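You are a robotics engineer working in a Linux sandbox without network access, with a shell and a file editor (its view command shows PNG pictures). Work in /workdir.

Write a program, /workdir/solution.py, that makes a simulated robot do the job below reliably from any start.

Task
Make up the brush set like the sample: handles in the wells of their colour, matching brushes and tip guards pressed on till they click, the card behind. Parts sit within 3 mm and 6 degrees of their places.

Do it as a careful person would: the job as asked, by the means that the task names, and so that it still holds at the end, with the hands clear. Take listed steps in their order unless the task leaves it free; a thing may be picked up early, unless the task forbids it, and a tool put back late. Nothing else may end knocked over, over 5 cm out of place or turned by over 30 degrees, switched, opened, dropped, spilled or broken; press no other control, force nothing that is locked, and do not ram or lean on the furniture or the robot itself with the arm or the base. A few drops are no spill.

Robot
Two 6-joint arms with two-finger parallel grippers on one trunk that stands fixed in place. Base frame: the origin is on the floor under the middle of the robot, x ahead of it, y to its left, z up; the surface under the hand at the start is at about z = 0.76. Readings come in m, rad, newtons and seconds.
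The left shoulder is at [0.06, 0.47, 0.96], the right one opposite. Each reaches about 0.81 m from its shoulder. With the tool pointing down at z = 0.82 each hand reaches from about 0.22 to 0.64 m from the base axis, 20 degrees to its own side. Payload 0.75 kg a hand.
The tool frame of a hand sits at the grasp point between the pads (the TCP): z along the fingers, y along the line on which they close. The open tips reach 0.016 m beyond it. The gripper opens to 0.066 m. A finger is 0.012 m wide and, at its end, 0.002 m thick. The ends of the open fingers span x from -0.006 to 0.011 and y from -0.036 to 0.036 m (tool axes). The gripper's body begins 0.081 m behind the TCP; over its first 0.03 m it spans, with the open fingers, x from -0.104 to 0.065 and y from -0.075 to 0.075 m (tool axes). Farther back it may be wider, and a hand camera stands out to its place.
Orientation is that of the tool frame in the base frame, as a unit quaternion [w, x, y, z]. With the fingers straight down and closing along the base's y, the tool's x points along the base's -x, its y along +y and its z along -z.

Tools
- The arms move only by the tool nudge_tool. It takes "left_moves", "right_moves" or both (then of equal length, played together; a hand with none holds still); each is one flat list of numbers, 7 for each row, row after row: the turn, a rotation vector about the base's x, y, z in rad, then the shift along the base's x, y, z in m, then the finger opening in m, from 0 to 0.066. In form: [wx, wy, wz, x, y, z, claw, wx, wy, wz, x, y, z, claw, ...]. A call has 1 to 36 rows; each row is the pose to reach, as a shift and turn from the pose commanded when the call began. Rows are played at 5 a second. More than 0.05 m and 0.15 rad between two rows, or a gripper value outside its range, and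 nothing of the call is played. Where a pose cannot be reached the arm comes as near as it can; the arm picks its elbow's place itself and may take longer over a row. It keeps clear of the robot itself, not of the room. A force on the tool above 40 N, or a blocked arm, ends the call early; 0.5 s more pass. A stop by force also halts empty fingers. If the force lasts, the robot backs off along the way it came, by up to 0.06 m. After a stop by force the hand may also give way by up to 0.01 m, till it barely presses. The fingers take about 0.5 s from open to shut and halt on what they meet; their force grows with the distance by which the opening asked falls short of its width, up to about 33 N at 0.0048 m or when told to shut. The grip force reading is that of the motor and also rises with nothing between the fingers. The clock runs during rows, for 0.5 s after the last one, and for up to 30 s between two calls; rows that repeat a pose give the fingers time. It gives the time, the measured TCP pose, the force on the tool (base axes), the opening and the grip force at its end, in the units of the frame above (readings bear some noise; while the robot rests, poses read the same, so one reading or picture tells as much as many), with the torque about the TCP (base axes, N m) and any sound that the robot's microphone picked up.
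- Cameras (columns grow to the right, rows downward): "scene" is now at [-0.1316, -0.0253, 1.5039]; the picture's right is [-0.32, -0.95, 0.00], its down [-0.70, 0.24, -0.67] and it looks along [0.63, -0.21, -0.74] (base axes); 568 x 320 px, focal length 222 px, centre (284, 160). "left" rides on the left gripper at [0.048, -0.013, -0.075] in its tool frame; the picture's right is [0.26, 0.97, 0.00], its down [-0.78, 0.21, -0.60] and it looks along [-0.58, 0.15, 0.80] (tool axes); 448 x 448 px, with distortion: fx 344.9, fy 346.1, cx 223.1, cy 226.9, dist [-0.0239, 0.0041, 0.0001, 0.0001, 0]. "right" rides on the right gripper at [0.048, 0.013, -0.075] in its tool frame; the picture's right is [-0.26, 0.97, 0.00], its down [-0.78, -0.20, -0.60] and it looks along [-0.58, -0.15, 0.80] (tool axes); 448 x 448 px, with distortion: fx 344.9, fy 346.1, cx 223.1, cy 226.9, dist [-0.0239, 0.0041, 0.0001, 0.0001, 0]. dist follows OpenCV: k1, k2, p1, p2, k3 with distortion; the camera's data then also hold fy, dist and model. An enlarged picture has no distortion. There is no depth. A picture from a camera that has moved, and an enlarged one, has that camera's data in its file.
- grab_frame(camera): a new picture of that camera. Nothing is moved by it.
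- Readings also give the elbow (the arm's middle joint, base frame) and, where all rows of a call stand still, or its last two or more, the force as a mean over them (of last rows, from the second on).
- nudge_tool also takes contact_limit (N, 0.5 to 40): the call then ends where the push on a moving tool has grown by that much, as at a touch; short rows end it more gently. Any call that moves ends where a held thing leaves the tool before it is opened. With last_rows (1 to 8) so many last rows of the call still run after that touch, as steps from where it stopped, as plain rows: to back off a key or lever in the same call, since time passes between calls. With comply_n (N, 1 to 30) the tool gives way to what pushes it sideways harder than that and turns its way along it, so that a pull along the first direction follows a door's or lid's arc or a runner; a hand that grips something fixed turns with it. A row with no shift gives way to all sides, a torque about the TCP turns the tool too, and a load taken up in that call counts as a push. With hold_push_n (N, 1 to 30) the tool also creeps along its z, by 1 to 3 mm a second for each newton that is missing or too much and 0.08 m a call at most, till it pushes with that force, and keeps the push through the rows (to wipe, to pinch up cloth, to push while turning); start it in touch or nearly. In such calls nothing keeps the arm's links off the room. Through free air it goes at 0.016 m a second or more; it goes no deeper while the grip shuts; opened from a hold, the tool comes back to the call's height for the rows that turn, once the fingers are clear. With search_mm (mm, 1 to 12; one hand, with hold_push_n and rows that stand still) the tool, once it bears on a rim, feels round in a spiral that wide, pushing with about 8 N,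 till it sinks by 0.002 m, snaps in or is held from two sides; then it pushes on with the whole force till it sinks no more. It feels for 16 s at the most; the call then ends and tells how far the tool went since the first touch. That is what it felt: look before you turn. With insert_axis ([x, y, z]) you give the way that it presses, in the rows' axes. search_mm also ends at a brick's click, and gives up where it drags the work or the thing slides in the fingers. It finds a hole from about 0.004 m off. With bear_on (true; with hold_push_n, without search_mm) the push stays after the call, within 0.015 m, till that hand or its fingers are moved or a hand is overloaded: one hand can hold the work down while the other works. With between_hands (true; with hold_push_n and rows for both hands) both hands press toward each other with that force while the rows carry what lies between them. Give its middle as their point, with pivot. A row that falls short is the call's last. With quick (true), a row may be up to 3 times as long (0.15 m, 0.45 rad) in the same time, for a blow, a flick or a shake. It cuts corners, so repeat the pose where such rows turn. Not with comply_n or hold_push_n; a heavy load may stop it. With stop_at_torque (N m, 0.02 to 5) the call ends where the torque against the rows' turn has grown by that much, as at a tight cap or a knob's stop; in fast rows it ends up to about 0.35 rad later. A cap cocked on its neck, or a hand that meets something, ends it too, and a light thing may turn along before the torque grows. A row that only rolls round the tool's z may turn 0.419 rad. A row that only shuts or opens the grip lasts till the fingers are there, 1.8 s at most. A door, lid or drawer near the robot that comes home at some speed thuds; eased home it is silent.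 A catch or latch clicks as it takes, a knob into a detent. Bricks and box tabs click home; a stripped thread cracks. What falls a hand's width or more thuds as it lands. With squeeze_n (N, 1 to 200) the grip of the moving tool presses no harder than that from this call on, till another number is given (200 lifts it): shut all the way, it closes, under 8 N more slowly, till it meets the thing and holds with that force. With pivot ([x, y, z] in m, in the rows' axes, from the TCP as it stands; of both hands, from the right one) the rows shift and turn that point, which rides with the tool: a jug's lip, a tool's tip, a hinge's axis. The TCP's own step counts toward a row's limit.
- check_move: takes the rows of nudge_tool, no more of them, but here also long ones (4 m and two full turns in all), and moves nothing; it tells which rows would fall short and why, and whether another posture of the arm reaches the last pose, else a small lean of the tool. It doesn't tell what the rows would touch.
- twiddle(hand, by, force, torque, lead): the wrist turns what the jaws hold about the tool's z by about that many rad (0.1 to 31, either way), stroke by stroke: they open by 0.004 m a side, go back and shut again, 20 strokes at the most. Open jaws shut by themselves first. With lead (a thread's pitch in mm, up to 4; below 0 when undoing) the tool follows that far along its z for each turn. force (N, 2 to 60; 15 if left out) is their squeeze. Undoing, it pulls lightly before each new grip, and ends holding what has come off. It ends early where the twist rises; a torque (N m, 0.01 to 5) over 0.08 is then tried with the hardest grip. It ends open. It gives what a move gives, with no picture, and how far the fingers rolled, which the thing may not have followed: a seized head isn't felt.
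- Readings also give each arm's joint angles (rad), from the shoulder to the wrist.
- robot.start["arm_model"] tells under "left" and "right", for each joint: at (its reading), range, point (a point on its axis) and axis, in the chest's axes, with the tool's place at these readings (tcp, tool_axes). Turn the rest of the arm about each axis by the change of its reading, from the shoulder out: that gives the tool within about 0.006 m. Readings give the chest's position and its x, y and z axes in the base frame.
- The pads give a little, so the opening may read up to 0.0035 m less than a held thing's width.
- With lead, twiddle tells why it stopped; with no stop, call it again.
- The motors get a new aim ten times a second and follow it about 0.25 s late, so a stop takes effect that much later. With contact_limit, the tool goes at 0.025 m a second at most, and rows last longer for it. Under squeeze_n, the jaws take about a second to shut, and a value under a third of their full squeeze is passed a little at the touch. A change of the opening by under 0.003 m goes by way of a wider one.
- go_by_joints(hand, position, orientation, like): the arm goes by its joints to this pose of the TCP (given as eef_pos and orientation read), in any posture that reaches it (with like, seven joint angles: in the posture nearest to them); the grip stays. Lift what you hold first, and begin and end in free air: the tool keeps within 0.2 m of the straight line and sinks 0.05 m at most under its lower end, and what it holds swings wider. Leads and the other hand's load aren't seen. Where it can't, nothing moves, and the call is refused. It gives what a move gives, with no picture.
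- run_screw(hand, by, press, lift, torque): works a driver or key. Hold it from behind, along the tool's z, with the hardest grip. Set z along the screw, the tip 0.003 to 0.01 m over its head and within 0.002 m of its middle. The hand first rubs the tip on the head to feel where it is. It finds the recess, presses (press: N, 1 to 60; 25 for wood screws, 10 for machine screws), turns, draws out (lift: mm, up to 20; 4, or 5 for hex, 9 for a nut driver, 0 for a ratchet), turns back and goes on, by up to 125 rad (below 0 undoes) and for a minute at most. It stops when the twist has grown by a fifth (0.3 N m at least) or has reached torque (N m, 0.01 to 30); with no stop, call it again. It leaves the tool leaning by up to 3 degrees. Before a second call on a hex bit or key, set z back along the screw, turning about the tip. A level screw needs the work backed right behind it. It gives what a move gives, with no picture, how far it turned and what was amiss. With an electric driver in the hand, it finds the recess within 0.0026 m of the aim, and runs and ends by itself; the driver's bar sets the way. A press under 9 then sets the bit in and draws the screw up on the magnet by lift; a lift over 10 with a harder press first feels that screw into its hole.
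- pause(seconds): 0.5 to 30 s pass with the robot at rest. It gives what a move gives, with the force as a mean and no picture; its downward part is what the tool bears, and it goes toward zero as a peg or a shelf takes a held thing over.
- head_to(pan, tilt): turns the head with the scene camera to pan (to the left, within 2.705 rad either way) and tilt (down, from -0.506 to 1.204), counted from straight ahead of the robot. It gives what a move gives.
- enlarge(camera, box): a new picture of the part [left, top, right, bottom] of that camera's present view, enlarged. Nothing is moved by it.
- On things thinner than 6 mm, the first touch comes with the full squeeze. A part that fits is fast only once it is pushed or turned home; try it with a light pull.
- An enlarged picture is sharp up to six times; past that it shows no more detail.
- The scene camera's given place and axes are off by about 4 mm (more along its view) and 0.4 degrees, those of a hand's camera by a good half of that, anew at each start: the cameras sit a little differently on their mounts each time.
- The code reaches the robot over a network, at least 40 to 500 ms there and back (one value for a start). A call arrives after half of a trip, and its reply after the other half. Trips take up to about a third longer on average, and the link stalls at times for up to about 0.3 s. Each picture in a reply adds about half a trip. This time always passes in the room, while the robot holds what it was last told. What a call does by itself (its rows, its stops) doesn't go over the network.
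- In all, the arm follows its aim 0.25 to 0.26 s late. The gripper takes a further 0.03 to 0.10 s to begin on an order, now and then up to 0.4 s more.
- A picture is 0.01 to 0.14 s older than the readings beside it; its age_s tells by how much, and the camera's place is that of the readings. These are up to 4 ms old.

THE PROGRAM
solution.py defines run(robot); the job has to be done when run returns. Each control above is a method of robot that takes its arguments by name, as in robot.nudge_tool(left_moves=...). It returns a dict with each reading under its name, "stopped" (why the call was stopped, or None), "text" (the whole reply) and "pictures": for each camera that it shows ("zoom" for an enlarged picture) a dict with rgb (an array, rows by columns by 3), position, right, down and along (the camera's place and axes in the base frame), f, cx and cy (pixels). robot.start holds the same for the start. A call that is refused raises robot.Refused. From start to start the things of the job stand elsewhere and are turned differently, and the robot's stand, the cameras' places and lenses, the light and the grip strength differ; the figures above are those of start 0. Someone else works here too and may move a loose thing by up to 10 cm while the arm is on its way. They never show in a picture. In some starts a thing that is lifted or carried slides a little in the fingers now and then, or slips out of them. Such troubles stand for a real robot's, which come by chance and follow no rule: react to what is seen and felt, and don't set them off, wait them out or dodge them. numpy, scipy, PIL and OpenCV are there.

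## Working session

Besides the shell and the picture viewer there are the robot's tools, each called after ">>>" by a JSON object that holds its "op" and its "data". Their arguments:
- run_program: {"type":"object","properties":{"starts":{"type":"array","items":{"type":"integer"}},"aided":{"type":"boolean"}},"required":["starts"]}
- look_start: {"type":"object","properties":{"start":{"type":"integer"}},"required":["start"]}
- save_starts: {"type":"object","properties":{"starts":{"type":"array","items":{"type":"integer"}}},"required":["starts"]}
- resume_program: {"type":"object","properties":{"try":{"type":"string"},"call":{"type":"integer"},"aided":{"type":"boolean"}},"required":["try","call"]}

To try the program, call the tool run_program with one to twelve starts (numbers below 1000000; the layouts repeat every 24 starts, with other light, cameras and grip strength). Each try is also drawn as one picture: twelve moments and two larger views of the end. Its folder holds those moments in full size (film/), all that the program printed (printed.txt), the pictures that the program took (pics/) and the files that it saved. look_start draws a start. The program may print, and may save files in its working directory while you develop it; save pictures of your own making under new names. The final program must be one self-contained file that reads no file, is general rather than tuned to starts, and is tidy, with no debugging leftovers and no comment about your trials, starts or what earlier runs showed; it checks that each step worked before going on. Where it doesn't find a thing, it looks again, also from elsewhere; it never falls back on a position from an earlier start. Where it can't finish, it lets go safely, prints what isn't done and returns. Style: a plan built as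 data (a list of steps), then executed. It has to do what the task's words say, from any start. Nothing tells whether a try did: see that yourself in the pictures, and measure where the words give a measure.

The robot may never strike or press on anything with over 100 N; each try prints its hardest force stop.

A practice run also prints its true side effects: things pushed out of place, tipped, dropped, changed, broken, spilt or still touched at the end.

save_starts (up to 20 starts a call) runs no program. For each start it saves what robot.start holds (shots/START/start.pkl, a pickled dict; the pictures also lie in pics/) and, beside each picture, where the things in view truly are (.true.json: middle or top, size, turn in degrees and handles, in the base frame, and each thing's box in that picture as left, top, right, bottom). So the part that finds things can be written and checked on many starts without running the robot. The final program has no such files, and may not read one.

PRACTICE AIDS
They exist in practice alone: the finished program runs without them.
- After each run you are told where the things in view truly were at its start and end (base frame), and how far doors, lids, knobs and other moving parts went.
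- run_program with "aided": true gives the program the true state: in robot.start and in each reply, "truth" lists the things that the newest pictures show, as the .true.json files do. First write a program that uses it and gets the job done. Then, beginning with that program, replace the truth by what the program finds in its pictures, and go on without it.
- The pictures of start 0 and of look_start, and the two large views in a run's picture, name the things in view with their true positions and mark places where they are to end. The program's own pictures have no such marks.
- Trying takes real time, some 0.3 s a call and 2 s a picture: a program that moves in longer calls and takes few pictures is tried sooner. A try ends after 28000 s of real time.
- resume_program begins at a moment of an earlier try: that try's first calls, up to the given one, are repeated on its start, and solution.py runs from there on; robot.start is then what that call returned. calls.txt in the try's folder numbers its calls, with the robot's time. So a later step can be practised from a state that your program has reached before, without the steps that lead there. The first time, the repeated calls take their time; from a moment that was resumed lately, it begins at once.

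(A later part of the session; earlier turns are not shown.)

>>> {"op": "run_program", "data": {"starts": [148,149,150,151,152,153,154,155,156,157,158,159]}}

```text
start 148: the program ran to its end; ended at 824 s after 431 calls; force stops 0; side effects: none; picture: runs/028_start148/film.png
truly, at the start (base frame, m): empty brush stand middle [0.401, -0.151, 0.778], turned 53.0 degrees; red handle middle [0.505, 0.071, 0.809], turned -88.0 degrees; yellow handle middle [0.502, 0.179, 0.809], turned -88.0 degrees; green handle middle [0.507, 0.017, 0.809], turned -88.0 degrees; blue handle middle [0.503, 0.125, 0.809], turned -88.0 degrees; header card middle [0.47, -0.394, 0.826], turned -92.0 degrees; thin nylon brush middle [0.36, -0.363, 0.837], turned -92.0 degrees; red tip guard middle [0.412, 0.014, 0.777], turned -88.0 degrees; slim nylon brush middle [0.357, -0.471, 0.837], turned -92.0 degrees; yellow tip guard middle [0.4, 0.102, 0.777], turned 95.0 degrees; medium nylon brush middle [0.362, -0.309, 0.837], turned -92.0 degrees; green tip guard middle [0.407, 0.176, 0.777], turned -88.0 degrees; thick nylon brush middle [0.359, -0.417, 0.837], turned -92.0 degrees; blue tip guard middle [0.41, 0.068, 0.777], turned -88.0 degrees; handle board middle [0.459, 0.096, 0.77], turned -88.0 degrees; bench drawer middle [0.408, -0.07, 0.669], slid to 0.0 (shut 0.0, open 0.25)
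truly, at the end (base frame, m): empty brush stand middle [0.401, -0.151, 0.778], turned 53.0 degrees; red handle middle [0.365, -0.215, 0.808], turned -144.0 degrees; yellow handle middle [0.395, -0.177, 0.808], turned -126.0 degrees; green handle middle [0.425, -0.139, 0.808], turned -67.0 degrees; blue handle middle [0.453, -0.1, 0.808], turned -177.0 degrees; header card middle [0.384, -0.138, 0.825], turned 53.0 degrees; thin nylon brush middle [0.365, -0.215, 0.901], turned -118.0 degrees; red tip guard middle [0.365, -0.215, 0.968], turned -94.0 degrees; slim nylon brush middle [0.395, -0.177, 0.901], turned 171.0 degrees; yellow tip guard middle [0.395, -0.177, 0.968], turned 77.0 degrees; medium nylon brush middle [0.425, -0.139, 0.901], turned -10.0 degrees; green tip guard middle [0.425, -0.139, 0.968], turned -66.0 degrees; thick nylon brush middle [0.453, -0.1, 0.901], turned 180.0 degrees; blue tip guard middle [0.453, -0.1, 0.968], turned -105.0 degrees; brush board middle [0.409, -0.391, 0.772], turned -92.0 degrees
truly, parts that move: bench drawer slides from 0 (shut) to 250 (open) mm: 0 at the start, 0 to 0 on the way, 0 at the end; black feeder lever turns from 0 (shut) to 8 (open) degrees: -0 at the start, -0 to -0 on the way, -0 at the end; picker slide slides from 0 (shut) to 22 (open) mm: -0 at the start, -0 to -0 on the way, -0 at the end; white clamp lever turns from 0 (shut) to 60 (open) degrees: 0 at the start, 0 to 0 on the way, 0 at the end; blue rod lock knob turns from 0 (shut) to 120 (open) degrees: -0 at the start, -0 to -0 on the way, -0 at the end

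start 149: the program ran to its end; ended at 740 s after 416 calls; force stops 0; side effects: none; picture: runs/028_start149/film.png
truly, at the start (base frame, m): empty brush stand middle [0.421, -0.129, 0.778], turned -170.0 degrees; red handle middle [0.467, 0.075, 0.809], turned -82.0 degrees; yellow handle middle [0.452, 0.182, 0.809], turned -82.0 degrees; green handle middle [0.474, 0.022, 0.809], turned -82.0 degrees; blue handle middle [0.459, 0.129, 0.809], turned -82.0 degrees; header card middle [0.511, -0.381, 0.826], turned -89.0 degrees; thin nylon brush middle [0.401, -0.355, 0.837], turned -89.0 degrees; red tip guard middle [0.38, 0.009, 0.777], turned -82.0 degrees; slim nylon brush middle [0.402, -0.463, 0.837], turned -89.0 degrees; yellow tip guard middle [0.365, 0.116, 0.777], turned -82.0 degrees; medium nylon brush middle [0.401, -0.301, 0.837], turned -89.0 degrees; green tip guard middle [0.376, 0.175, 0.777], turned 27.0 degrees; thick nylon brush middle [0.402, -0.409, 0.837], turned -89.0 degrees; blue tip guard middle [0.373, 0.062, 0.777], turned -82.0 degrees; handle board middle [0.418, 0.096, 0.77], turned -82.0 degrees; brush board middle [0.452, -0.382, 0.772], turned -89.0 degrees
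truly, at the end (base frame, m): empty brush stand middle [0.421, -0.129, 0.778], turned -170.0 degrees; red handle middle [0.489, -0.104, 0.808], turned -124.0 degrees; yellow handle middle [0.442, -0.113, 0.808], turned -50.0 degrees; green handle middle [0.395, -0.122, 0.808], turned -112.0 degrees; blue handle middle [0.348, -0.13, 0.808], turned 179.0 degrees; header card middle [0.424, -0.149, 0.825], turned -169.0 degrees; thin nylon brush middle [0.489, -0.104, 0.901], turned -16.0 degrees; red tip guard middle [0.489, -0.104, 0.968], turned -90.0 degrees; slim nylon brush middle [0.442, -0.113, 0.901], turned -18.0 degrees; yellow tip guard middle [0.442, -0.113, 0.968], turned -111.0 degrees; medium nylon brush middle [0.395, -0.122, 0.901], turned -17.0 degrees; green tip guard middle [0.395, -0.122, 0.968], turned 8.0 degrees; thick nylon brush middle [0.348, -0.13, 0.901], turned -48.0 degrees; blue tip guard middle [0.348, -0.13, 0.968], turned -91.0 degrees
truly, parts that move: bench drawer slides from 0 (shut) to 250 (open) mm: 0 at the start, 0 to 0 on the way, 0 at the end; black feeder lever turns from 0 (shut) to 8 (open) degrees: -0 at the start, -0 to -0 on the way, -0 at the end

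start 150: the program ran to its end; ended at 887 s after 402 calls; force stops 0; side effects: none; picture: runs/028_start150/film.png
truly, at the start (base frame, m): empty brush stand middle [0.377, -0.113, 0.778], turned 142.0 degrees; red handle middle [0.4, 0.135, 0.809], turned -94.0 degrees; yellow handle middle [0.406, 0.243, 0.809], turned -94.0 degrees; green handle middle [0.396, 0.081, 0.809], turned -94.0 degrees; blue handle middle [0.403, 0.189, 0.809], turned -94.0 degrees; header card middle [0.424, -0.35, 0.826], turned -90.0 degrees; thin nylon brush middle [0.314, -0.323, 0.837], turned -90.0 degrees; red tip guard middle [0.301, 0.088, 0.777], turned -94.0 degrees; slim nylon brush middle [0.314, -0.431, 0.837], turned -90.0 degrees; medium nylon brush middle [0.314, -0.269, 0.837], turned -90.0 degrees; thick nylon brush middle [0.314, -0.377, 0.837], turned -90.0 degrees; blue tip guard middle [0.305, 0.141, 0.777], turned -94.0 degrees; handle board middle [0.356, 0.165, 0.77], turned -94.0 degrees; half-bald tube brush middle [0.56, 0.065, 0.768], turned -90.0 degrees; brush board middle [0.364, -0.35, 0.772], turned -90.0 degrees; bench drawer middle [0.358, -0.02, 0.669], slid to 0.0 (shut 0.0, open 0.25)
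truly, at the end (base frame, m): empty brush stand middle [0.377, -0.113, 0.778], turned 142.0 degrees; red handle middle [0.44, -0.149, 0.808], turned -152.0 degrees; yellow handle middle [0.403, -0.119, 0.808], turned -141.0 degrees; green handle middle [0.364, -0.089, 0.808], turned -41.0 degrees; blue handle middle [0.327, -0.06, 0.808], turned -82.0 degrees; header card middle [0.363, -0.13, 0.825], turned 142.0 degrees; thin nylon brush middle [0.44, -0.149, 0.901], turned -118.0 degrees; red tip guard middle [0.44, -0.149, 0.968], turned -114.0 degrees; slim nylon brush middle [0.403, -0.119, 0.901], turned -99.0 degrees; yellow tip guard middle [0.403, -0.119, 0.968], turned -104.0 degrees; medium nylon brush middle [0.364, -0.089, 0.901], turned -48.0 degrees; green tip guard middle [0.364, -0.089, 0.968], turned 120.0 degrees; thick nylon brush middle [0.327, -0.06, 0.901], turned 161.0 degrees; blue tip guard middle [0.327, -0.06, 0.968], turned -113.0 degrees
truly, parts that move: bench drawer slides from 0 (shut) to 250 (open) mm: 0 at the start, 0 to 0 on the way, 0 at the end; black feeder lever turns from 0 (shut) to 8 (open) degrees: -0 at the start, -0 to -0 on the way, -0 at the end; blue rod lock knob turns from 0 (shut) to 120 (open) degrees: -0 at the start, -0 to -0 on the way, -0 at the end; green start button slides from 0 (shut) to 3 (open) mm: -0 at the start, -0 to -0 on the way, -0 at the end; hook spindle turns from 0 (shut) to 360 (open) degrees: 0 at the start, 0 to 0 on the way, 0 at the end; white clamp lever turns from 0 (shut) to 60 (open) degrees: 0 at the start, 0 to 0 on the way, 0 at the end; clamp jaw slides from 0 (shut) to 8 (open) mm: 0 at the start, 0 to 0 on the way, 0 at the end; taped feeder weight slides from 50 (shut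) to 158 (open) mm: 49.4 at the start, 49.4 to 49.4 on the way, 49.4 at the end

start 151: the program ran to its end; ended at 813 s after 433 calls; force stops 0; side effects: none; picture: runs/028_start151/film.png
truly, at the start (base frame, m): empty brush stand middle [0.434, -0.14, 0.778], turned 123.0 degrees; red handle middle [0.452, 0.087, 0.809], turned -90.0 degrees; yellow handle middle [0.452, 0.195, 0.809], turned -90.0 degrees; green handle middle [0.452, 0.033, 0.809], turned -90.0 degrees; blue handle middle [0.452, 0.141, 0.809], turned -90.0 degrees; header card middle [0.486, -0.44, 0.826], turned -96.0 degrees; thin nylon brush middle [0.379, -0.402, 0.837], turned -96.0 degrees; red tip guard middle [0.357, 0.033, 0.777], turned -90.0 degrees; slim nylon brush middle [0.368, -0.51, 0.837], turned -96.0 degrees; yellow tip guard middle [0.357, 0.141, 0.777], turned -90.0 degrees; medium nylon brush middle [0.384, -0.348, 0.837], turned -96.0 degrees; green tip guard middle [0.371, 0.203, 0.777], turned 126.0 degrees; thick nylon brush middle [0.374, -0.456, 0.837], turned -96.0 degrees; blue tip guard middle [0.357, 0.087, 0.777], turned -90.0 degrees; handle board middle [0.407, 0.114, 0.77], turned -90.0 degrees; brush board middle [0.426, -0.434, 0.772], turned -96.0 degrees
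truly, at the end (base frame, m): empty brush stand middle [0.434, -0.14, 0.778], turned 123.0 degrees; red handle middle [0.482, -0.194, 0.808], turned -146.0 degrees; yellow handle middle [0.456, -0.154, 0.808], turned -59.0 degrees; green handle middle [0.43, -0.115, 0.808], turned -111.0 degrees; blue handle middle [0.404, -0.074, 0.808], turned -58.0 degrees; header card middle [0.417, -0.152, 0.825], turned 123.0 degrees; thin nylon brush middle [0.482, -0.194, 0.901], turned -11.0 degrees; red tip guard middle [0.482, -0.194, 0.968], turned -108.0 degrees; slim nylon brush middle [0.456, -0.154, 0.901], turned 7.0 degrees; yellow tip guard middle [0.456, -0.154, 0.968], turned -126.0 degrees; medium nylon brush middle [0.43, -0.115, 0.901], turned -53.0 degrees; green tip guard middle [0.43, -0.115, 0.968], turned 98.0 degrees; thick nylon brush middle [0.404, -0.074, 0.901], turned -90.0 degrees; blue tip guard middle [0.404, -0.074, 0.968], turned -119.0 degrees; brush board middle [0.426, -0.434, 0.772], turned -96.0 degrees
truly, parts that move: bench drawer slides from 0 (shut) to 250 (open) mm: 0 at the start, 0 to 0 on the way, 0 at the end; black feeder lever turns from 0 (shut) to 8 (open) degrees: -0 at the start, -0 to -0 on the way, -0 at the end

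start 152: the program ran to its end; ended at 847 s after 461 calls; force stops 0; side effects: none; picture: runs/028_start152/film.png
truly, at the start (base frame, m): empty brush stand middle [0.418, -0.121, 0.778], turned 153.0 degrees; red handle middle [0.508, 0.104, 0.809], turned -96.0 degrees; yellow handle middle [0.519, 0.211, 0.809], turned -96.0 degrees; green handle middle [0.503, 0.05, 0.809], turned -96.0 degrees; blue handle middle [0.513, 0.157, 0.809], turned -96.0 degrees; header card middle [0.482, -0.463, 0.826], turned -102.0 degrees; thin nylon brush middle [0.38, -0.413, 0.837], turned -102.0 degrees; red tip guard middle [0.424, 0.057, 0.777], turned -19.0 degrees; slim nylon brush middle [0.358, -0.519, 0.837], turned -102.0 degrees; yellow tip guard middle [0.419, 0.166, 0.777], turned -96.0 degrees; medium nylon brush middle [0.391, -0.36, 0.837], turned -102.0 degrees; green tip guard middle [0.424, 0.22, 0.777], turned -96.0 degrees; thick nylon brush middle [0.369, -0.466, 0.837], turned -102.0 degrees; blue tip guard middle [0.414, 0.113, 0.777], turned -96.0 degrees; handle board middle [0.466, 0.135, 0.77], turned -96.0 degrees; brush board middle [0.423, -0.45, 0.772], turned -102.0 degrees
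truly, at the end (base frame, m): empty brush stand middle [0.418, -0.121, 0.778], turned 153.0 degrees; red handle middle [0.488, -0.144, 0.808], turned -52.0 degrees; yellow handle middle [0.444, -0.122, 0.808], turned 142.0 degrees; green handle middle [0.402, -0.101, 0.808], turned -11.0 degrees; blue handle middle [0.359, -0.079, 0.808], turned -96.0 degrees; header card middle [0.409, -0.139, 0.825], turned 153.0 degrees; thin nylon brush middle [0.488, -0.144, 0.901], turned 60.0 degrees; red tip guard middle [0.488, -0.144, 0.968], turned -41.0 degrees; slim nylon brush middle [0.444, -0.122, 0.901], turned 22.0 degrees; yellow tip guard middle [0.444, -0.122, 0.968], turned -82.0 degrees; medium nylon brush middle [0.402, -0.1, 0.901], turned -35.0 degrees; green tip guard middle [0.402, -0.101, 0.968], turned 178.0 degrees; thick nylon brush middle [0.359, -0.079, 0.901], turned -73.0 degrees; blue tip guard middle [0.359, -0.079, 0.968], turned -65.0 degrees; brush board middle [0.422, -0.448, 0.772], turned -103.0 degrees
truly, parts that move: bench drawer slides from 0 (shut) to 250 (open) mm: 0 at the start, 0 to 0 on the way, 0 at the end; black feeder lever turns from 0 (shut) to 8 (open) degrees: -0 at the start, -0 to -0 on the way, -0 at the end; white clamp lever turns from 0 (shut) to 60 (open) degrees: 0 at the start, 0 to 0 on the way, 0 at the end; blue rod lock knob turns from 0 (shut) to 120 (open) degrees: -0 at the start, -0 to -0 on the way, -0 at the end

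start 153: the program ran to its end; ended at 881 s after 439 calls; force stops 0; side effects: none; picture: runs/028_start153/film.png
truly, at the start (base frame, m): empty brush stand middle [0.383, -0.209, 0.778], turned -153.0 degrees; red handle middle [0.435, 0.059, 0.809], turned -84.0 degrees; yellow handle middle [0.425, 0.166, 0.809], turned -84.0 degrees; green handle middle [0.44, 0.005, 0.809], turned -84.0 degrees; blue handle middle [0.43, 0.112, 0.809], turned -84.0 degrees; header card middle [0.433, -0.463, 0.826], turned -95.0 degrees; thin nylon brush middle [0.326, -0.427, 0.837], turned -95.0 degrees; slim nylon brush middle [0.317, -0.535, 0.837], turned -95.0 degrees; medium nylon brush middle [0.33, -0.373, 0.837], turned -95.0 degrees; thick nylon brush middle [0.321, -0.481, 0.837], turned -95.0 degrees; brush board middle [0.373, -0.458, 0.772], turned -95.0 degrees; bristle hank middle [0.568, 0.335, 0.774], turned -90.0 degrees; paper band middle [0.568, 0.335, 0.774], turned -90.0 degrees; cup lid middle [0.695, 0.367, 0.884], turned -90.0 degrees; bristle hank middle [0.55, 0.272, 0.774], turned -20.0 degrees; paper band middle [0.55, 0.272, 0.774], turned -20.0 degrees
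truly, at the end (base frame, m): empty brush stand middle [0.383, -0.209, 0.778], turned -153.0 degrees; red handle middle [0.442, -0.167, 0.808], turned -69.0 degrees; yellow handle middle [0.399, -0.188, 0.808], turned -137.0 degrees; green handle middle [0.356, -0.21, 0.808], turned -108.0 degrees; blue handle middle [0.314, -0.231, 0.808], turned -149.0 degrees; header card middle [0.392, -0.229, 0.826], turned -153.0 degrees; thin nylon brush middle [0.442, -0.167, 0.901], turned 131.0 degrees; red tip guard middle [0.442, -0.167, 0.968], turned -109.0 degrees; slim nylon brush middle [0.399, -0.188, 0.901], turned -77.0 degrees; yellow tip guard middle [0.399, -0.188, 0.968], turned -109.0 degrees; medium nylon brush middle [0.356, -0.21, 0.901], turned -37.0 degrees; green tip guard middle [0.356, -0.21, 0.968], turned -128.0 degrees; thick nylon brush middle [0.314, -0.231, 0.901], turned -168.0 degrees; blue tip guard middle [0.314, -0.231, 0.968], turned -149.0 degrees; brush board middle [0.375, -0.458, 0.772], turned -95.0 degrees
truly, parts that move: bench drawer slides from 0 (shut) to 250 (open) mm: 0 at the start, 0 to 0 on the way, 0 at the end; black feeder lever turns from 0 (shut) to 8 (open) degrees: -0 at the start, -0 to -0 on the way, -0 at the end; taped feeder weight slides from 50 (shut) to 158 (open) mm: 49.4 at the start, 49.4 to 49.4 on the way, 49.4 at the end
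the red handle is not where it was

start 154: the program ran to its end; ended at 898 s after 431 calls; force stops 0; side effects: none; picture: runs/028_start154/film.png
truly, at the start (base frame, m): empty brush stand middle [0.431, -0.152, 0.778], turned 47.0 degrees; red handle middle [0.472, 0.095, 0.809], turned -101.0 degrees; yellow handle middle [0.492, 0.201, 0.809], turned -101.0 degrees; green handle middle [0.461, 0.042, 0.809], turned -101.0 degrees; blue handle middle [0.482, 0.148, 0.809], turned -101.0 degrees; header card middle [0.486, -0.408, 0.826], turned -83.0 degrees; thin nylon brush middle [0.374, -0.394, 0.837], turned -83.0 degrees; slim nylon brush middle [0.386, -0.501, 0.837], turned -83.0 degrees; medium nylon brush middle [0.368, -0.34, 0.837], turned -83.0 degrees; thick nylon brush middle [0.38, -0.447, 0.837], turned -83.0 degrees; brush board middle [0.427, -0.415, 0.772], turned -83.0 degrees; bristle hank middle [0.618, 0.385, 0.774], turned -90.0 degrees; paper band middle [0.618, 0.385, 0.774], turned -90.0 degrees; bristle hank middle [0.6, 0.322, 0.774], turned -20.0 degrees; paper band middle [0.6, 0.322, 0.774], turned -20.0 degrees; cup lid middle [0.745, 0.417, 0.884], turned -90.0 degrees
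truly, at the end (base frame, m): empty brush stand middle [0.431, -0.152, 0.778], turned 47.0 degrees; red handle middle [0.39, -0.212, 0.808], turned -154.0 degrees; yellow handle middle [0.424, -0.177, 0.808], turned -145.0 degrees; green handle middle [0.455, -0.141, 0.808], turned -135.0 degrees; blue handle middle [0.488, -0.106, 0.808], turned 155.0 degrees; header card middle [0.415, -0.137, 0.825], turned 48.0 degrees; thin nylon brush middle [0.39, -0.212, 0.901], turned -16.0 degrees; red tip guard middle [0.39, -0.212, 0.968], turned -124.0 degrees; slim nylon brush middle [0.424, -0.177, 0.901], turned -66.0 degrees; yellow tip guard middle [0.424, -0.177, 0.968], turned -171.0 degrees; medium nylon brush middle [0.455, -0.141, 0.901], turned -86.0 degrees; green tip guard middle [0.455, -0.141, 0.968], turned -133.0 degrees; thick nylon brush middle [0.488, -0.106, 0.901], turned -86.0 degrees; blue tip guard middle [0.488, -0.106, 0.968], turned -124.0 degrees; brush board middle [0.426, -0.416, 0.772], turned -83.0 degrees
truly, parts that move: bench drawer slides from 0 (shut) to 250 (open) mm: 0 at the start, 0 to 0 on the way, 0 at the end; black feeder lever turns from 0 (shut) to 8 (open) degrees: -0 at the start, -0 to -0 on the way, -0 at the end; blue rod lock knob turns from 0 (shut) to 120 (open) degrees: -0 at the start, -0 to -0 on the way, -0 at the end; picker slide slides from 0 (shut) to 22 (open) mm: -0 at the start, -0 to -0 on the way, -0 at the end; taped feeder weight slides from 50 (shut) to 158 (open) mm: 49.4 at the start, 49.4 to 49.4 on the way, 49.4 at the end; green start button slides from 0 (shut) to 3 (open) mm: -0 at the start, -0 to -0 on the way, -0 at the end

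start 155: the program ran to its end; ended at 1045 s after 484 calls; force stops 0; side effects: none; picture: runs/028_start155/film.png
truly, at the start (base frame, m): empty brush stand middle [0.406, -0.126, 0.778], turned 105.0 degrees; red handle middle [0.49, 0.131, 0.809], turned -88.0 degrees; yellow handle middle [0.485, 0.239, 0.809], turned -88.0 degrees; green handle middle [0.492, 0.077, 0.809], turned -88.0 degrees; blue handle middle [0.487, 0.185, 0.809], turned -88.0 degrees; header card middle [0.47, -0.412, 0.826], turned -92.0 degrees; thin nylon brush middle [0.361, -0.381, 0.837], turned -92.0 degrees; red tip guard middle [0.397, 0.073, 0.777], turned -88.0 degrees; slim nylon brush middle [0.357, -0.488, 0.837], turned -92.0 degrees; yellow tip guard middle [0.393, 0.181, 0.777], turned -88.0 degrees; medium nylon brush middle [0.364, -0.327, 0.837], turned -92.0 degrees; green tip guard middle [0.39, 0.235, 0.777], turned -88.0 degrees; thick nylon brush middle [0.359, -0.435, 0.837], turned -92.0 degrees; blue tip guard middle [0.395, 0.127, 0.777], turned -88.0 degrees; brush board middle [0.41, -0.41, 0.772], turned -92.0 degrees; handle board middle [0.444, 0.156, 0.77], turned -88.0 degrees
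truly, at the end (base frame, m): empty brush stand middle [0.406, -0.126, 0.778], turned 105.0 degrees; red handle middle [0.434, -0.192, 0.808], turned -133.0 degrees; yellow handle middle [0.423, -0.146, 0.808], turned -75.0 degrees; green handle middle [0.41, -0.099, 0.808], turned 175.0 degrees; blue handle middle [0.397, -0.053, 0.808], turned -85.0 degrees; header card middle [0.386, -0.131, 0.825], turned 105.0 degrees; thin nylon brush middle [0.434, -0.192, 0.901], turned -129.0 degrees; red tip guard middle [0.434, -0.192, 0.968], turned -103.0 degrees; slim nylon brush middle [0.423, -0.146, 0.901], turned -149.0 degrees; yellow tip guard middle [0.423, -0.146, 0.968], turned -104.0 degrees; medium nylon brush middle [0.411, -0.099, 0.901], turned -119.0 degrees; green tip guard middle [0.411, -0.099, 0.968], turned -94.0 degrees; thick nylon brush middle [0.397, -0.053, 0.901], turned -170.0 degrees; blue tip guard middle [0.397, -0.053, 0.968], turned -54.0 degrees; brush board middle [0.408, -0.409, 0.772], turned -93.0 degrees
truly, parts that move: bench drawer slides from 0 (shut) to 250 (open) mm: 0 at the start, 0 to 0 on the way, 0 at the end; black feeder lever turns from 0 (shut) to 8 (open) degrees: -0 at the start, -0 to -0 on the way, -0 at the end; hook spindle turns from 0 (shut) to 360 (open) degrees: 0 at the start, 0 to 0 on the way, 0 at the end; taped feeder weight slides from 50 (shut) to 158 (open) mm: 49.4 at the start, 49.4 to 49.4 on the way, 49.4 at the end

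start 156: the program ran to its end; ended at 851 s after 442 calls; force stops 0; side effects: none; picture: runs/028_start156/film.png
truly, at the start (base frame, m): empty brush stand middle [0.362, -0.125, 0.778], turned 102.0 degrees; red handle middle [0.484, 0.131, 0.809], turned -94.0 degrees; yellow handle middle [0.491, 0.238, 0.809], turned -94.0 degrees; green handle middle [0.48, 0.077, 0.809], turned -94.0 degrees; blue handle middle [0.488, 0.185, 0.809], turned -94.0 degrees; header card middle [0.467, -0.404, 0.826], turned -93.0 degrees; thin nylon brush middle [0.359, -0.37, 0.837], turned -93.0 degrees; red tip guard middle [0.397, 0.093, 0.777], turned 52.0 degrees; slim nylon brush middle [0.352, -0.478, 0.837], turned -93.0 degrees; yellow tip guard middle [0.393, 0.191, 0.777], turned -94.0 degrees; medium nylon brush middle [0.362, -0.317, 0.837], turned -93.0 degrees; green tip guard middle [0.413, 0.244, 0.777], turned 50.0 degrees; thick nylon brush middle [0.356, -0.424, 0.837], turned -93.0 degrees; blue tip guard middle [0.389, 0.137, 0.777], turned -94.0 degrees; handle board middle [0.441, 0.161, 0.77], turned -94.0 degrees; brush board middle [0.407, -0.4, 0.772], turned -93.0 degrees
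truly, at the end (base frame, m): empty brush stand middle [0.362, -0.125, 0.778], turned 102.0 degrees; red handle middle [0.388, -0.193, 0.808], turned -102.0 degrees; yellow handle middle [0.379, -0.147, 0.808], turned -180.0 degrees; green handle middle [0.368, -0.099, 0.808], turned -84.0 degrees; blue handle middle [0.358, -0.053, 0.808], turned -89.0 degrees; header card middle [0.342, -0.13, 0.825], turned 102.0 degrees; thin nylon brush middle [0.388, -0.193, 0.901], turned -122.0 degrees; red tip guard middle [0.388, -0.193, 0.968], turned 35.0 degrees; slim nylon brush middle [0.379, -0.147, 0.901], turned -137.0 degrees; yellow tip guard middle [0.379, -0.147, 0.968], turned -50.0 degrees; medium nylon brush middle [0.368, -0.099, 0.901], turned -121.0 degrees; green tip guard middle [0.368, -0.099, 0.968], turned 43.0 degrees; thick nylon brush middle [0.357, -0.053, 0.901], turned -171.0 degrees; blue tip guard middle [0.357, -0.053, 0.968], turned -82.0 degrees; brush board middle [0.404, -0.399, 0.772], turned -94.0 degrees
truly, parts that move: bench drawer slides from 0 (shut) to 250 (open) mm: 0 at the start, 0 to 0 on the way, 0 at the end; black feeder lever turns from 0 (shut) to 8 (open) degrees: -0 at the start, -0 to -0 on the way, -0 at the end; hook spindle turns from 0 (shut) to 360 (open) degrees: 0 at the start, 0 to 0 on the way, 0 at the end; white clamp lever turns from 0 (shut) to 60 (open) degrees: 0 at the start, 0 to 0 on the way, 0 at the end; clamp jaw slides from 0 (shut) to 8 (open) mm: 0 at the start, 0 to 0 on the way, 0 at the end; taped feeder weight slides from 50 (shut) to 158 (open) mm: 49.4 at the start, 49.4 to 49.4 on the way, 49.4 at the end

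start 157: the program ran to its end; ended at 828 s after 467 calls; force stops 0; side effects: none; picture: runs/028_start157/film.png
truly, at the start (base frame, m): empty brush stand middle [0.364, -0.129, 0.778], turned -91.0 degrees; red handle middle [0.502, 0.085, 0.809], turned -89.0 degrees; yellow handle middle [0.5, 0.193, 0.809], turned -89.0 degrees; green handle middle [0.504, 0.031, 0.809], turned -89.0 degrees; blue handle middle [0.501, 0.139, 0.809], turned -89.0 degrees; header card middle [0.485, -0.406, 0.826], turned -84.0 degrees; thin nylon brush middle [0.373, -0.392, 0.837], turned -84.0 degrees; red tip guard middle [0.399, 0.037, 0.777], turned 12.0 degrees; slim nylon brush middle [0.385, -0.499, 0.837], turned -84.0 degrees; medium nylon brush middle [0.367, -0.338, 0.837], turned -84.0 degrees; thick nylon brush middle [0.303, -0.497, 0.777], turned 110.0 degrees; blue tip guard middle [0.407, 0.083, 0.777], turned -89.0 degrees; handle board middle [0.457, 0.111, 0.77], turned -89.0 degrees; brush board middle [0.426, -0.413, 0.772], turned -84.0 degrees; bench drawer middle [0.408, -0.07, 0.669], slid to 0.0 (shut 0.0, open 0.25); half-bald tube brush middle [0.61, 0.015, 0.768], turned -90.0 degrees
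truly, at the end (base frame, m): empty brush stand middle [0.364, -0.129, 0.778], turned -91.0 degrees; red handle middle [0.356, -0.057, 0.808], turned -91.0 degrees; yellow handle middle [0.354, -0.105, 0.808], turned -130.0 degrees; green handle middle [0.353, -0.153, 0.808], turned -40.0 degrees; blue handle middle [0.352, -0.201, 0.808], turned -110.0 degrees; header card middle [0.385, -0.13, 0.825], turned -91.0 degrees; thin nylon brush middle [0.356, -0.057, 0.901], turned -76.0 degrees; red tip guard middle [0.356, -0.057, 0.968], turned -20.0 degrees; slim nylon brush middle [0.354, -0.105, 0.901], turned 174.0 degrees; yellow tip guard middle [0.354, -0.105, 0.968], turned -51.0 degrees; medium nylon brush middle [0.353, -0.153, 0.901], turned -46.0 degrees; green tip guard middle [0.353, -0.153, 0.968], turned -177.0 degrees; thick nylon brush middle [0.352, -0.201, 0.901], turned -82.0 degrees; blue tip guard middle [0.352, -0.201, 0.968], turned -80.0 degrees; brush board middle [0.423, -0.412, 0.772], turned -85.0 degrees
truly, parts that move: bench drawer slides from 0 (shut) to 250 (open) mm: 0 at the start, 0 to 0 on the way, 0 at the end; black feeder lever turns from 0 (shut) to 8 (open) degrees: -0 at the start, -0 to -0 on the way, -0 at the end; picker slide slides from 0 (shut) to 22 (open) mm: -0 at the start, -0 to -0 on the way, -0 at the end; green start button slides from 0 (shut) to 3 (open) mm: -0 at the start, -0 to -0 on the way, -0 at the end

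start 158: the program ran to its end; ended at 878 s after 420 calls; force stops 0; side effects: none; picture: runs/028_start158/film.png
truly, at the start (base frame, m): empty brush stand middle [0.37, -0.114, 0.778], turned 11.0 degrees; red handle middle [0.42, 0.068, 0.809], turned -97.0 degrees; yellow handle middle [0.434, 0.175, 0.809], turned -97.0 degrees; green handle middle [0.413, 0.015, 0.809], turned -97.0 degrees; blue handle middle [0.427, 0.122, 0.809], turned -97.0 degrees; header card middle [0.453, -0.491, 0.826], turned -89.0 degrees; thin nylon brush middle [0.343, -0.467, 0.837], turned -89.0 degrees; red tip guard middle [0.319, 0.027, 0.777], turned -97.0 degrees; slim nylon brush middle [0.345, -0.574, 0.837], turned -89.0 degrees; yellow tip guard middle [0.353, 0.151, 0.777], turned -158.0 degrees; medium nylon brush middle [0.342, -0.413, 0.837], turned -89.0 degrees; green tip guard middle [0.34, 0.188, 0.777], turned -97.0 degrees; thick nylon brush middle [0.344, -0.521, 0.837], turned -89.0 degrees; blue tip guard middle [0.346, 0.09, 0.777], turned 102.0 degrees; handle board middle [0.379, 0.101, 0.77], turned -97.0 degrees; bench drawer middle [0.358, -0.12, 0.669], slid to 0.0 (shut 0.0, open 0.25)
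truly, at the end (base frame, m): empty brush stand middle [0.37, -0.114, 0.778], turned 11.0 degrees; red handle middle [0.301, -0.138, 0.808], turned -67.0 degrees; yellow handle middle [0.348, -0.129, 0.808], turned -175.0 degrees; green handle middle [0.396, -0.12, 0.808], turned -109.0 degrees; blue handle middle [0.443, -0.112, 0.808], turned -148.0 degrees; header card middle [0.366, -0.094, 0.825], turned 11.0 degrees; thin nylon brush middle [0.301, -0.138, 0.901], turned -98.0 degrees; red tip guard middle [0.301, -0.138, 0.968], turned -108.0 degrees; slim nylon brush middle [0.348, -0.129, 0.901], turned -75.0 degrees; yellow tip guard middle [0.348, -0.129, 0.968], turned 161.0 degrees; medium nylon brush middle [0.396, -0.12, 0.901], turned -58.0 degrees; green tip guard middle [0.396, -0.12, 0.968], turned -108.0 degrees; thick nylon brush middle [0.443, -0.112, 0.901], turned -39.0 degrees; blue tip guard middle [0.443, -0.112, 0.968], turned 71.0 degrees; brush board middle [0.392, -0.492, 0.772], turned -89.0 degrees
truly, parts that move: bench drawer slides from 0 (shut) to 250 (open) mm: 0 at the start, 0 to 0 on the way, 0 at the end; black feeder lever turns from 0 (shut) to 8 (open) degrees: -0 at the start, -0 to -0 on the way, -0 at the end; blue rod lock knob turns from 0 (shut) to 120 (open) degrees: -0 at the start, -0 to -0 on the way, -0 at the end

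start 159: the program ran to its end; ended at 814 s after 419 calls; force stops 0; side effects: none; picture: runs/028_start159/film.png
truly, at the start (base frame, m): empty brush stand middle [0.378, -0.151, 0.778], turned 133.0 degrees; red handle middle [0.421, 0.058, 0.809], turned -95.0 degrees; yellow handle middle [0.43, 0.165, 0.809], turned -95.0 degrees; green handle middle [0.416, 0.004, 0.809], turned -95.0 degrees; blue handle middle [0.426, 0.111, 0.809], turned -95.0 degrees; header card middle [0.438, -0.453, 0.826], turned -76.0 degrees; thin nylon brush middle [0.325, -0.454, 0.837], turned -76.0 degrees; red tip guard middle [0.321, 0.012, 0.777], turned -95.0 degrees; slim nylon brush middle [0.351, -0.559, 0.837], turned -76.0 degrees; yellow tip guard middle [0.343, 0.132, 0.777], turned 88.0 degrees; medium nylon brush middle [0.311, -0.402, 0.837], turned -76.0 degrees; green tip guard middle [0.336, 0.174, 0.777], turned -95.0 degrees; thick nylon brush middle [0.338, -0.506, 0.837], turned -76.0 degrees; blue tip guard middle [0.326, 0.066, 0.777], turned -95.0 degrees; handle board middle [0.378, 0.089, 0.77], turned -95.0 degrees; bench drawer middle [0.358, -0.12, 0.669], slid to 0.0 (shut 0.0, open 0.25)
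truly, at the end (base frame, m): empty brush stand middle [0.378, -0.151, 0.778], turned 133.0 degrees; red handle middle [0.435, -0.196, 0.808], turned -81.0 degrees; yellow handle middle [0.403, -0.161, 0.808], turned -53.0 degrees; green handle middle [0.371, -0.126, 0.808], turned -103.0 degrees; blue handle middle [0.337, -0.091, 0.808], turned -83.0 degrees; header card middle [0.362, -0.166, 0.825], turned 133.0 degrees; thin nylon brush middle [0.435, -0.196, 0.901], turned -42.0 degrees; red tip guard middle [0.435, -0.196, 0.968], turned -141.0 degrees; slim nylon brush middle [0.403, -0.161, 0.901], turned -131.0 degrees; yellow tip guard middle [0.403, -0.161, 0.968], turned 71.0 degrees; medium nylon brush middle [0.371, -0.126, 0.901], turned -99.0 degrees; green tip guard middle [0.371, -0.126, 0.968], turned -102.0 degrees; thick nylon brush middle [0.337, -0.091, 0.901], turned -101.0 degrees; blue tip guard middle [0.337, -0.091, 0.968], turned -112.0 degrees; brush board middle [0.38, -0.468, 0.772], turned -76.0 degrees
truly, parts that move: bench drawer slides from 0 (shut) to 250 (open) mm: 0 at the start, 0 to 0 on the way, 0 at the end; black feeder lever turns from 0 (shut) to 8 (open) degrees: -0 at the start, -0 to -0 on the way, -0 at the end; white clamp lever turns from 0 (shut) to 60 (open) degrees: 0 at the start, 0 to 0 on the way, 0 at the end; blue rod lock knob turns from 0 (shut) to 120 (open) degrees: -0 at the start, -0 to -0 on the way, -0 at the end; taped feeder weight slides from 50 (shut) to 158 (open) mm: 49.4 at the start, 49.4 to 49.4 on the way, 49.4 at the end
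```

```bash
cd /workdir; ls runs/028_start153; cat runs/028_start153/printed.txt; head -60 runs/028_start153/calls.txt | cut -c1-160; cp solution.py dev/solution_028_clean.py
```

```text
calls.txt
film
film.png
pics
printed.txt
solution.py
the red handle is not where it was
1 1.7 s go_by_joints
2 3.4 s go_by_joints
3 4.8 s head_to
4 5.1 s grab_frame
5 5.5 s enlarge
6 6.0 s enlarge
7 6.4 s enlarge
8 9.7 s enlarge
9 12.3 s enlarge
10 16.0 s nudge_tool
11 16.4 s grab_frame
12 20.2 s nudge_tool
13 20.5 s grab_frame
14 24.9 s nudge_tool
15 25.2 s grab_frame
16 30.1 s nudge_tool
17 30.4 s grab_frame
18 35.9 s nudge_tool
19 41.2 s nudge_tool
20 41.5 s grab_frame
21 44.8 s nudge_tool
22 45.1 s grab_frame
23 49.3 s nudge_tool
24 49.6 s grab_frame
25 53.5 s nudge_tool
26 53.8 s grab_frame
27 61.1 s nudge_tool
28 61.4 s enlarge
29 61.8 s enlarge
30 62.2 s enlarge
31 65.2 s enlarge
32 75.9 s nudge_tool
33 76.2 s enlarge
34 77.8 s nudge_tool
35 79.8 s nudge_tool
36 81.8 s nudge_tool
37 83.8 s nudge_tool
38 84.1 s enlarge
39 85.7 s nudge_tool
40 87.3 s nudge_tool
41 88.8 s nudge_tool
42 89.2 s enlarge
43 93.5 s nudge_tool
44 93.8 s grab_frame
45 96.0 s nudge_tool
46 96.2 s enlarge
47 98.4 s nudge_tool
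48 100.4 s nudge_tool
49 102.0 s nudge_tool
50 103.2 s nudge_tool
51 105.1 s nudge_tool
52 106.3 s nudge_tool
53 107.5 s nudge_tool
54 108.7 s nudge_tool
55 110.4 s nudge_tool
56 112.0 s nudge_tool
57 112.3 s enlarge
58 117.7 s nudge_tool
59 118.0 s enlarge
60 119.6 s nudge_tool
```

View /workdir/runs/028_start153/film.png

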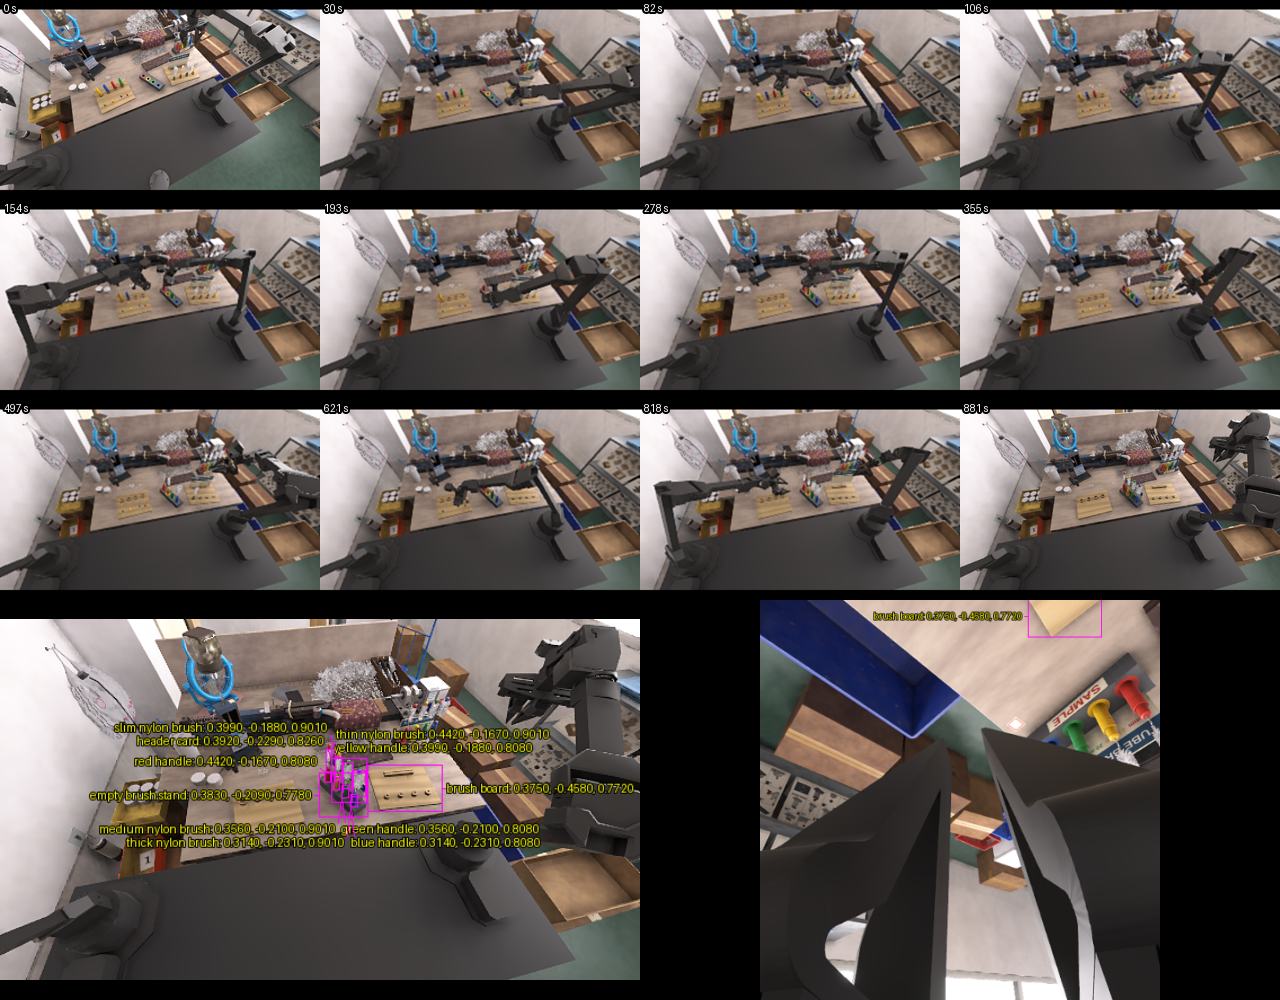

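```bash
cd /workdir; ls runs/028_start153/pics | head -70 | tr '\n' ' '; sed -n 1,400p src/l_plan.py
```

```text
000_left.json 000_left.png 000_right.json 000_right.png 000_scene.json 000_scene.png 004_scene.json 004_scene.png 005_zoom.json 005_zoom.png 006_zoom.json 006_zoom.png 007_zoom.json 007_zoom.png 008_zoom.json 008_zoom.png 009_zoom.json 009_zoom.png 012_right.json 012_right.png 015_right.json 015_right.png 017_right.json 017_right.png 020_right.json 020_right.png 025_left.json 025_left.png 027_left.json 027_left.png 030_left.json 030_left.png 032_left.json 032_left.png 035_zoom.json 035_zoom.png 036_zoom.json 036_zoom.png 037_zoom.json 037_zoom.png 038_zoom.json 038_zoom.png 041_zoom.json 041_zoom.png 047_zoom.json 047_zoom.png 052_zoom.json 052_zoom.png 055_right.json 055_right.png 057_zoom.json 057_zoom.png 071_zoom.json 071_zoom.png 073_zoom.json 073_zoom.png 077_zoom.json 077_zoom.png 082_zoom.json 082_zoom.png 084_right.json 084_right.png 087_zoom.json 087_zoom.png 091_zoom.json 091_zoom.png 094_left.json 094_left.png 095_zoom.json 095_zoom.png # ---------------------------------------------------------------- the plan

class Job(CardFitter):

    def all_fitted(self, kind):
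        return all(part.fitted for part in self.parts.values() if part.kind == kind)

    def recover(self):
        """After a setback: takes stock of what the hands hold and gets them out of harm's way."""
        part, self.at_work = self.at_work, None
        if part:
            part.troubles += 1
        for arm in self.arms.values():
            arm.lose_aim()
            if arm.held and not arm.grips:
                arm.held[0].pose, arm.held = self.pose_of(arm.held[0]), None
            if not arm.held and arm.opening == 0:
                arm.grip(arm.width + 0.016)
            if norm(arm.target - PARK) > 0.2:
                self.back_off(arm, (UP if arm.held else -arm.pose[:3, 2]) * RISE)
            if arm.held and arm.held[0].troubles % 3 == 0:
                self.put_away(arm)

    def leave_off(self):
        """Ends with empty hands that are clear of the work."""
        for arm in self.arms.values():
            for _ in range(3):
                try:
                    if arm.held:
                        self.put_away(arm)
                    self.park(arm)
                except Exception as trouble:
                    print(trouble)
                    arm.lose_aim()


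Step = namedtuple("Step", "task act is_done arguments")

PLAN = [
    Step("learn where the hands truly are", Job.calibrate_arms, lambda job: job.calibrated, ()),
    Step("put the handles into the wells of their colour", Job.fit_next, Job.all_fitted, ("handle",)),
    Step("press the brushes into the handles", Job.fit_next, Job.all_fitted, ("brush",)),
    Step("press the tip guards onto the brushes", Job.fit_next, Job.all_fitted, ("guard",)),
    Step("stand the card in the slot behind them", Job.fit_card, lambda job: job.card.fitted, ()),
]
MOST_ACTS, MOST_SETBACKS = 80, 16


def steps_left(job):
    return [step for step in PLAN if not step.is_done(job, *step.arguments)]


def run(robot):
    """Works through the plan. After each step and each setback it looks anew at what is left to do."""
    job, step, setbacks, shaken = Job(robot), None, 0, False
    for _ in range(MOST_ACTS):
        try:
            if shaken:
                shaken = False
                job.recover()
            if step not in steps_left(job):
                job.survey()
                if not steps_left(job):
                    break
                step = steps_left(job)[0]
            step.act(job, *step.arguments)
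        except Exception as trouble:
            print(trouble)
            step, setbacks, shaken = None, setbacks + 1, True
            if setbacks >= MOST_SETBACKS:
                break
    job.leave_off()
    for step in steps_left(job):
        print("not done:", step.task)
```

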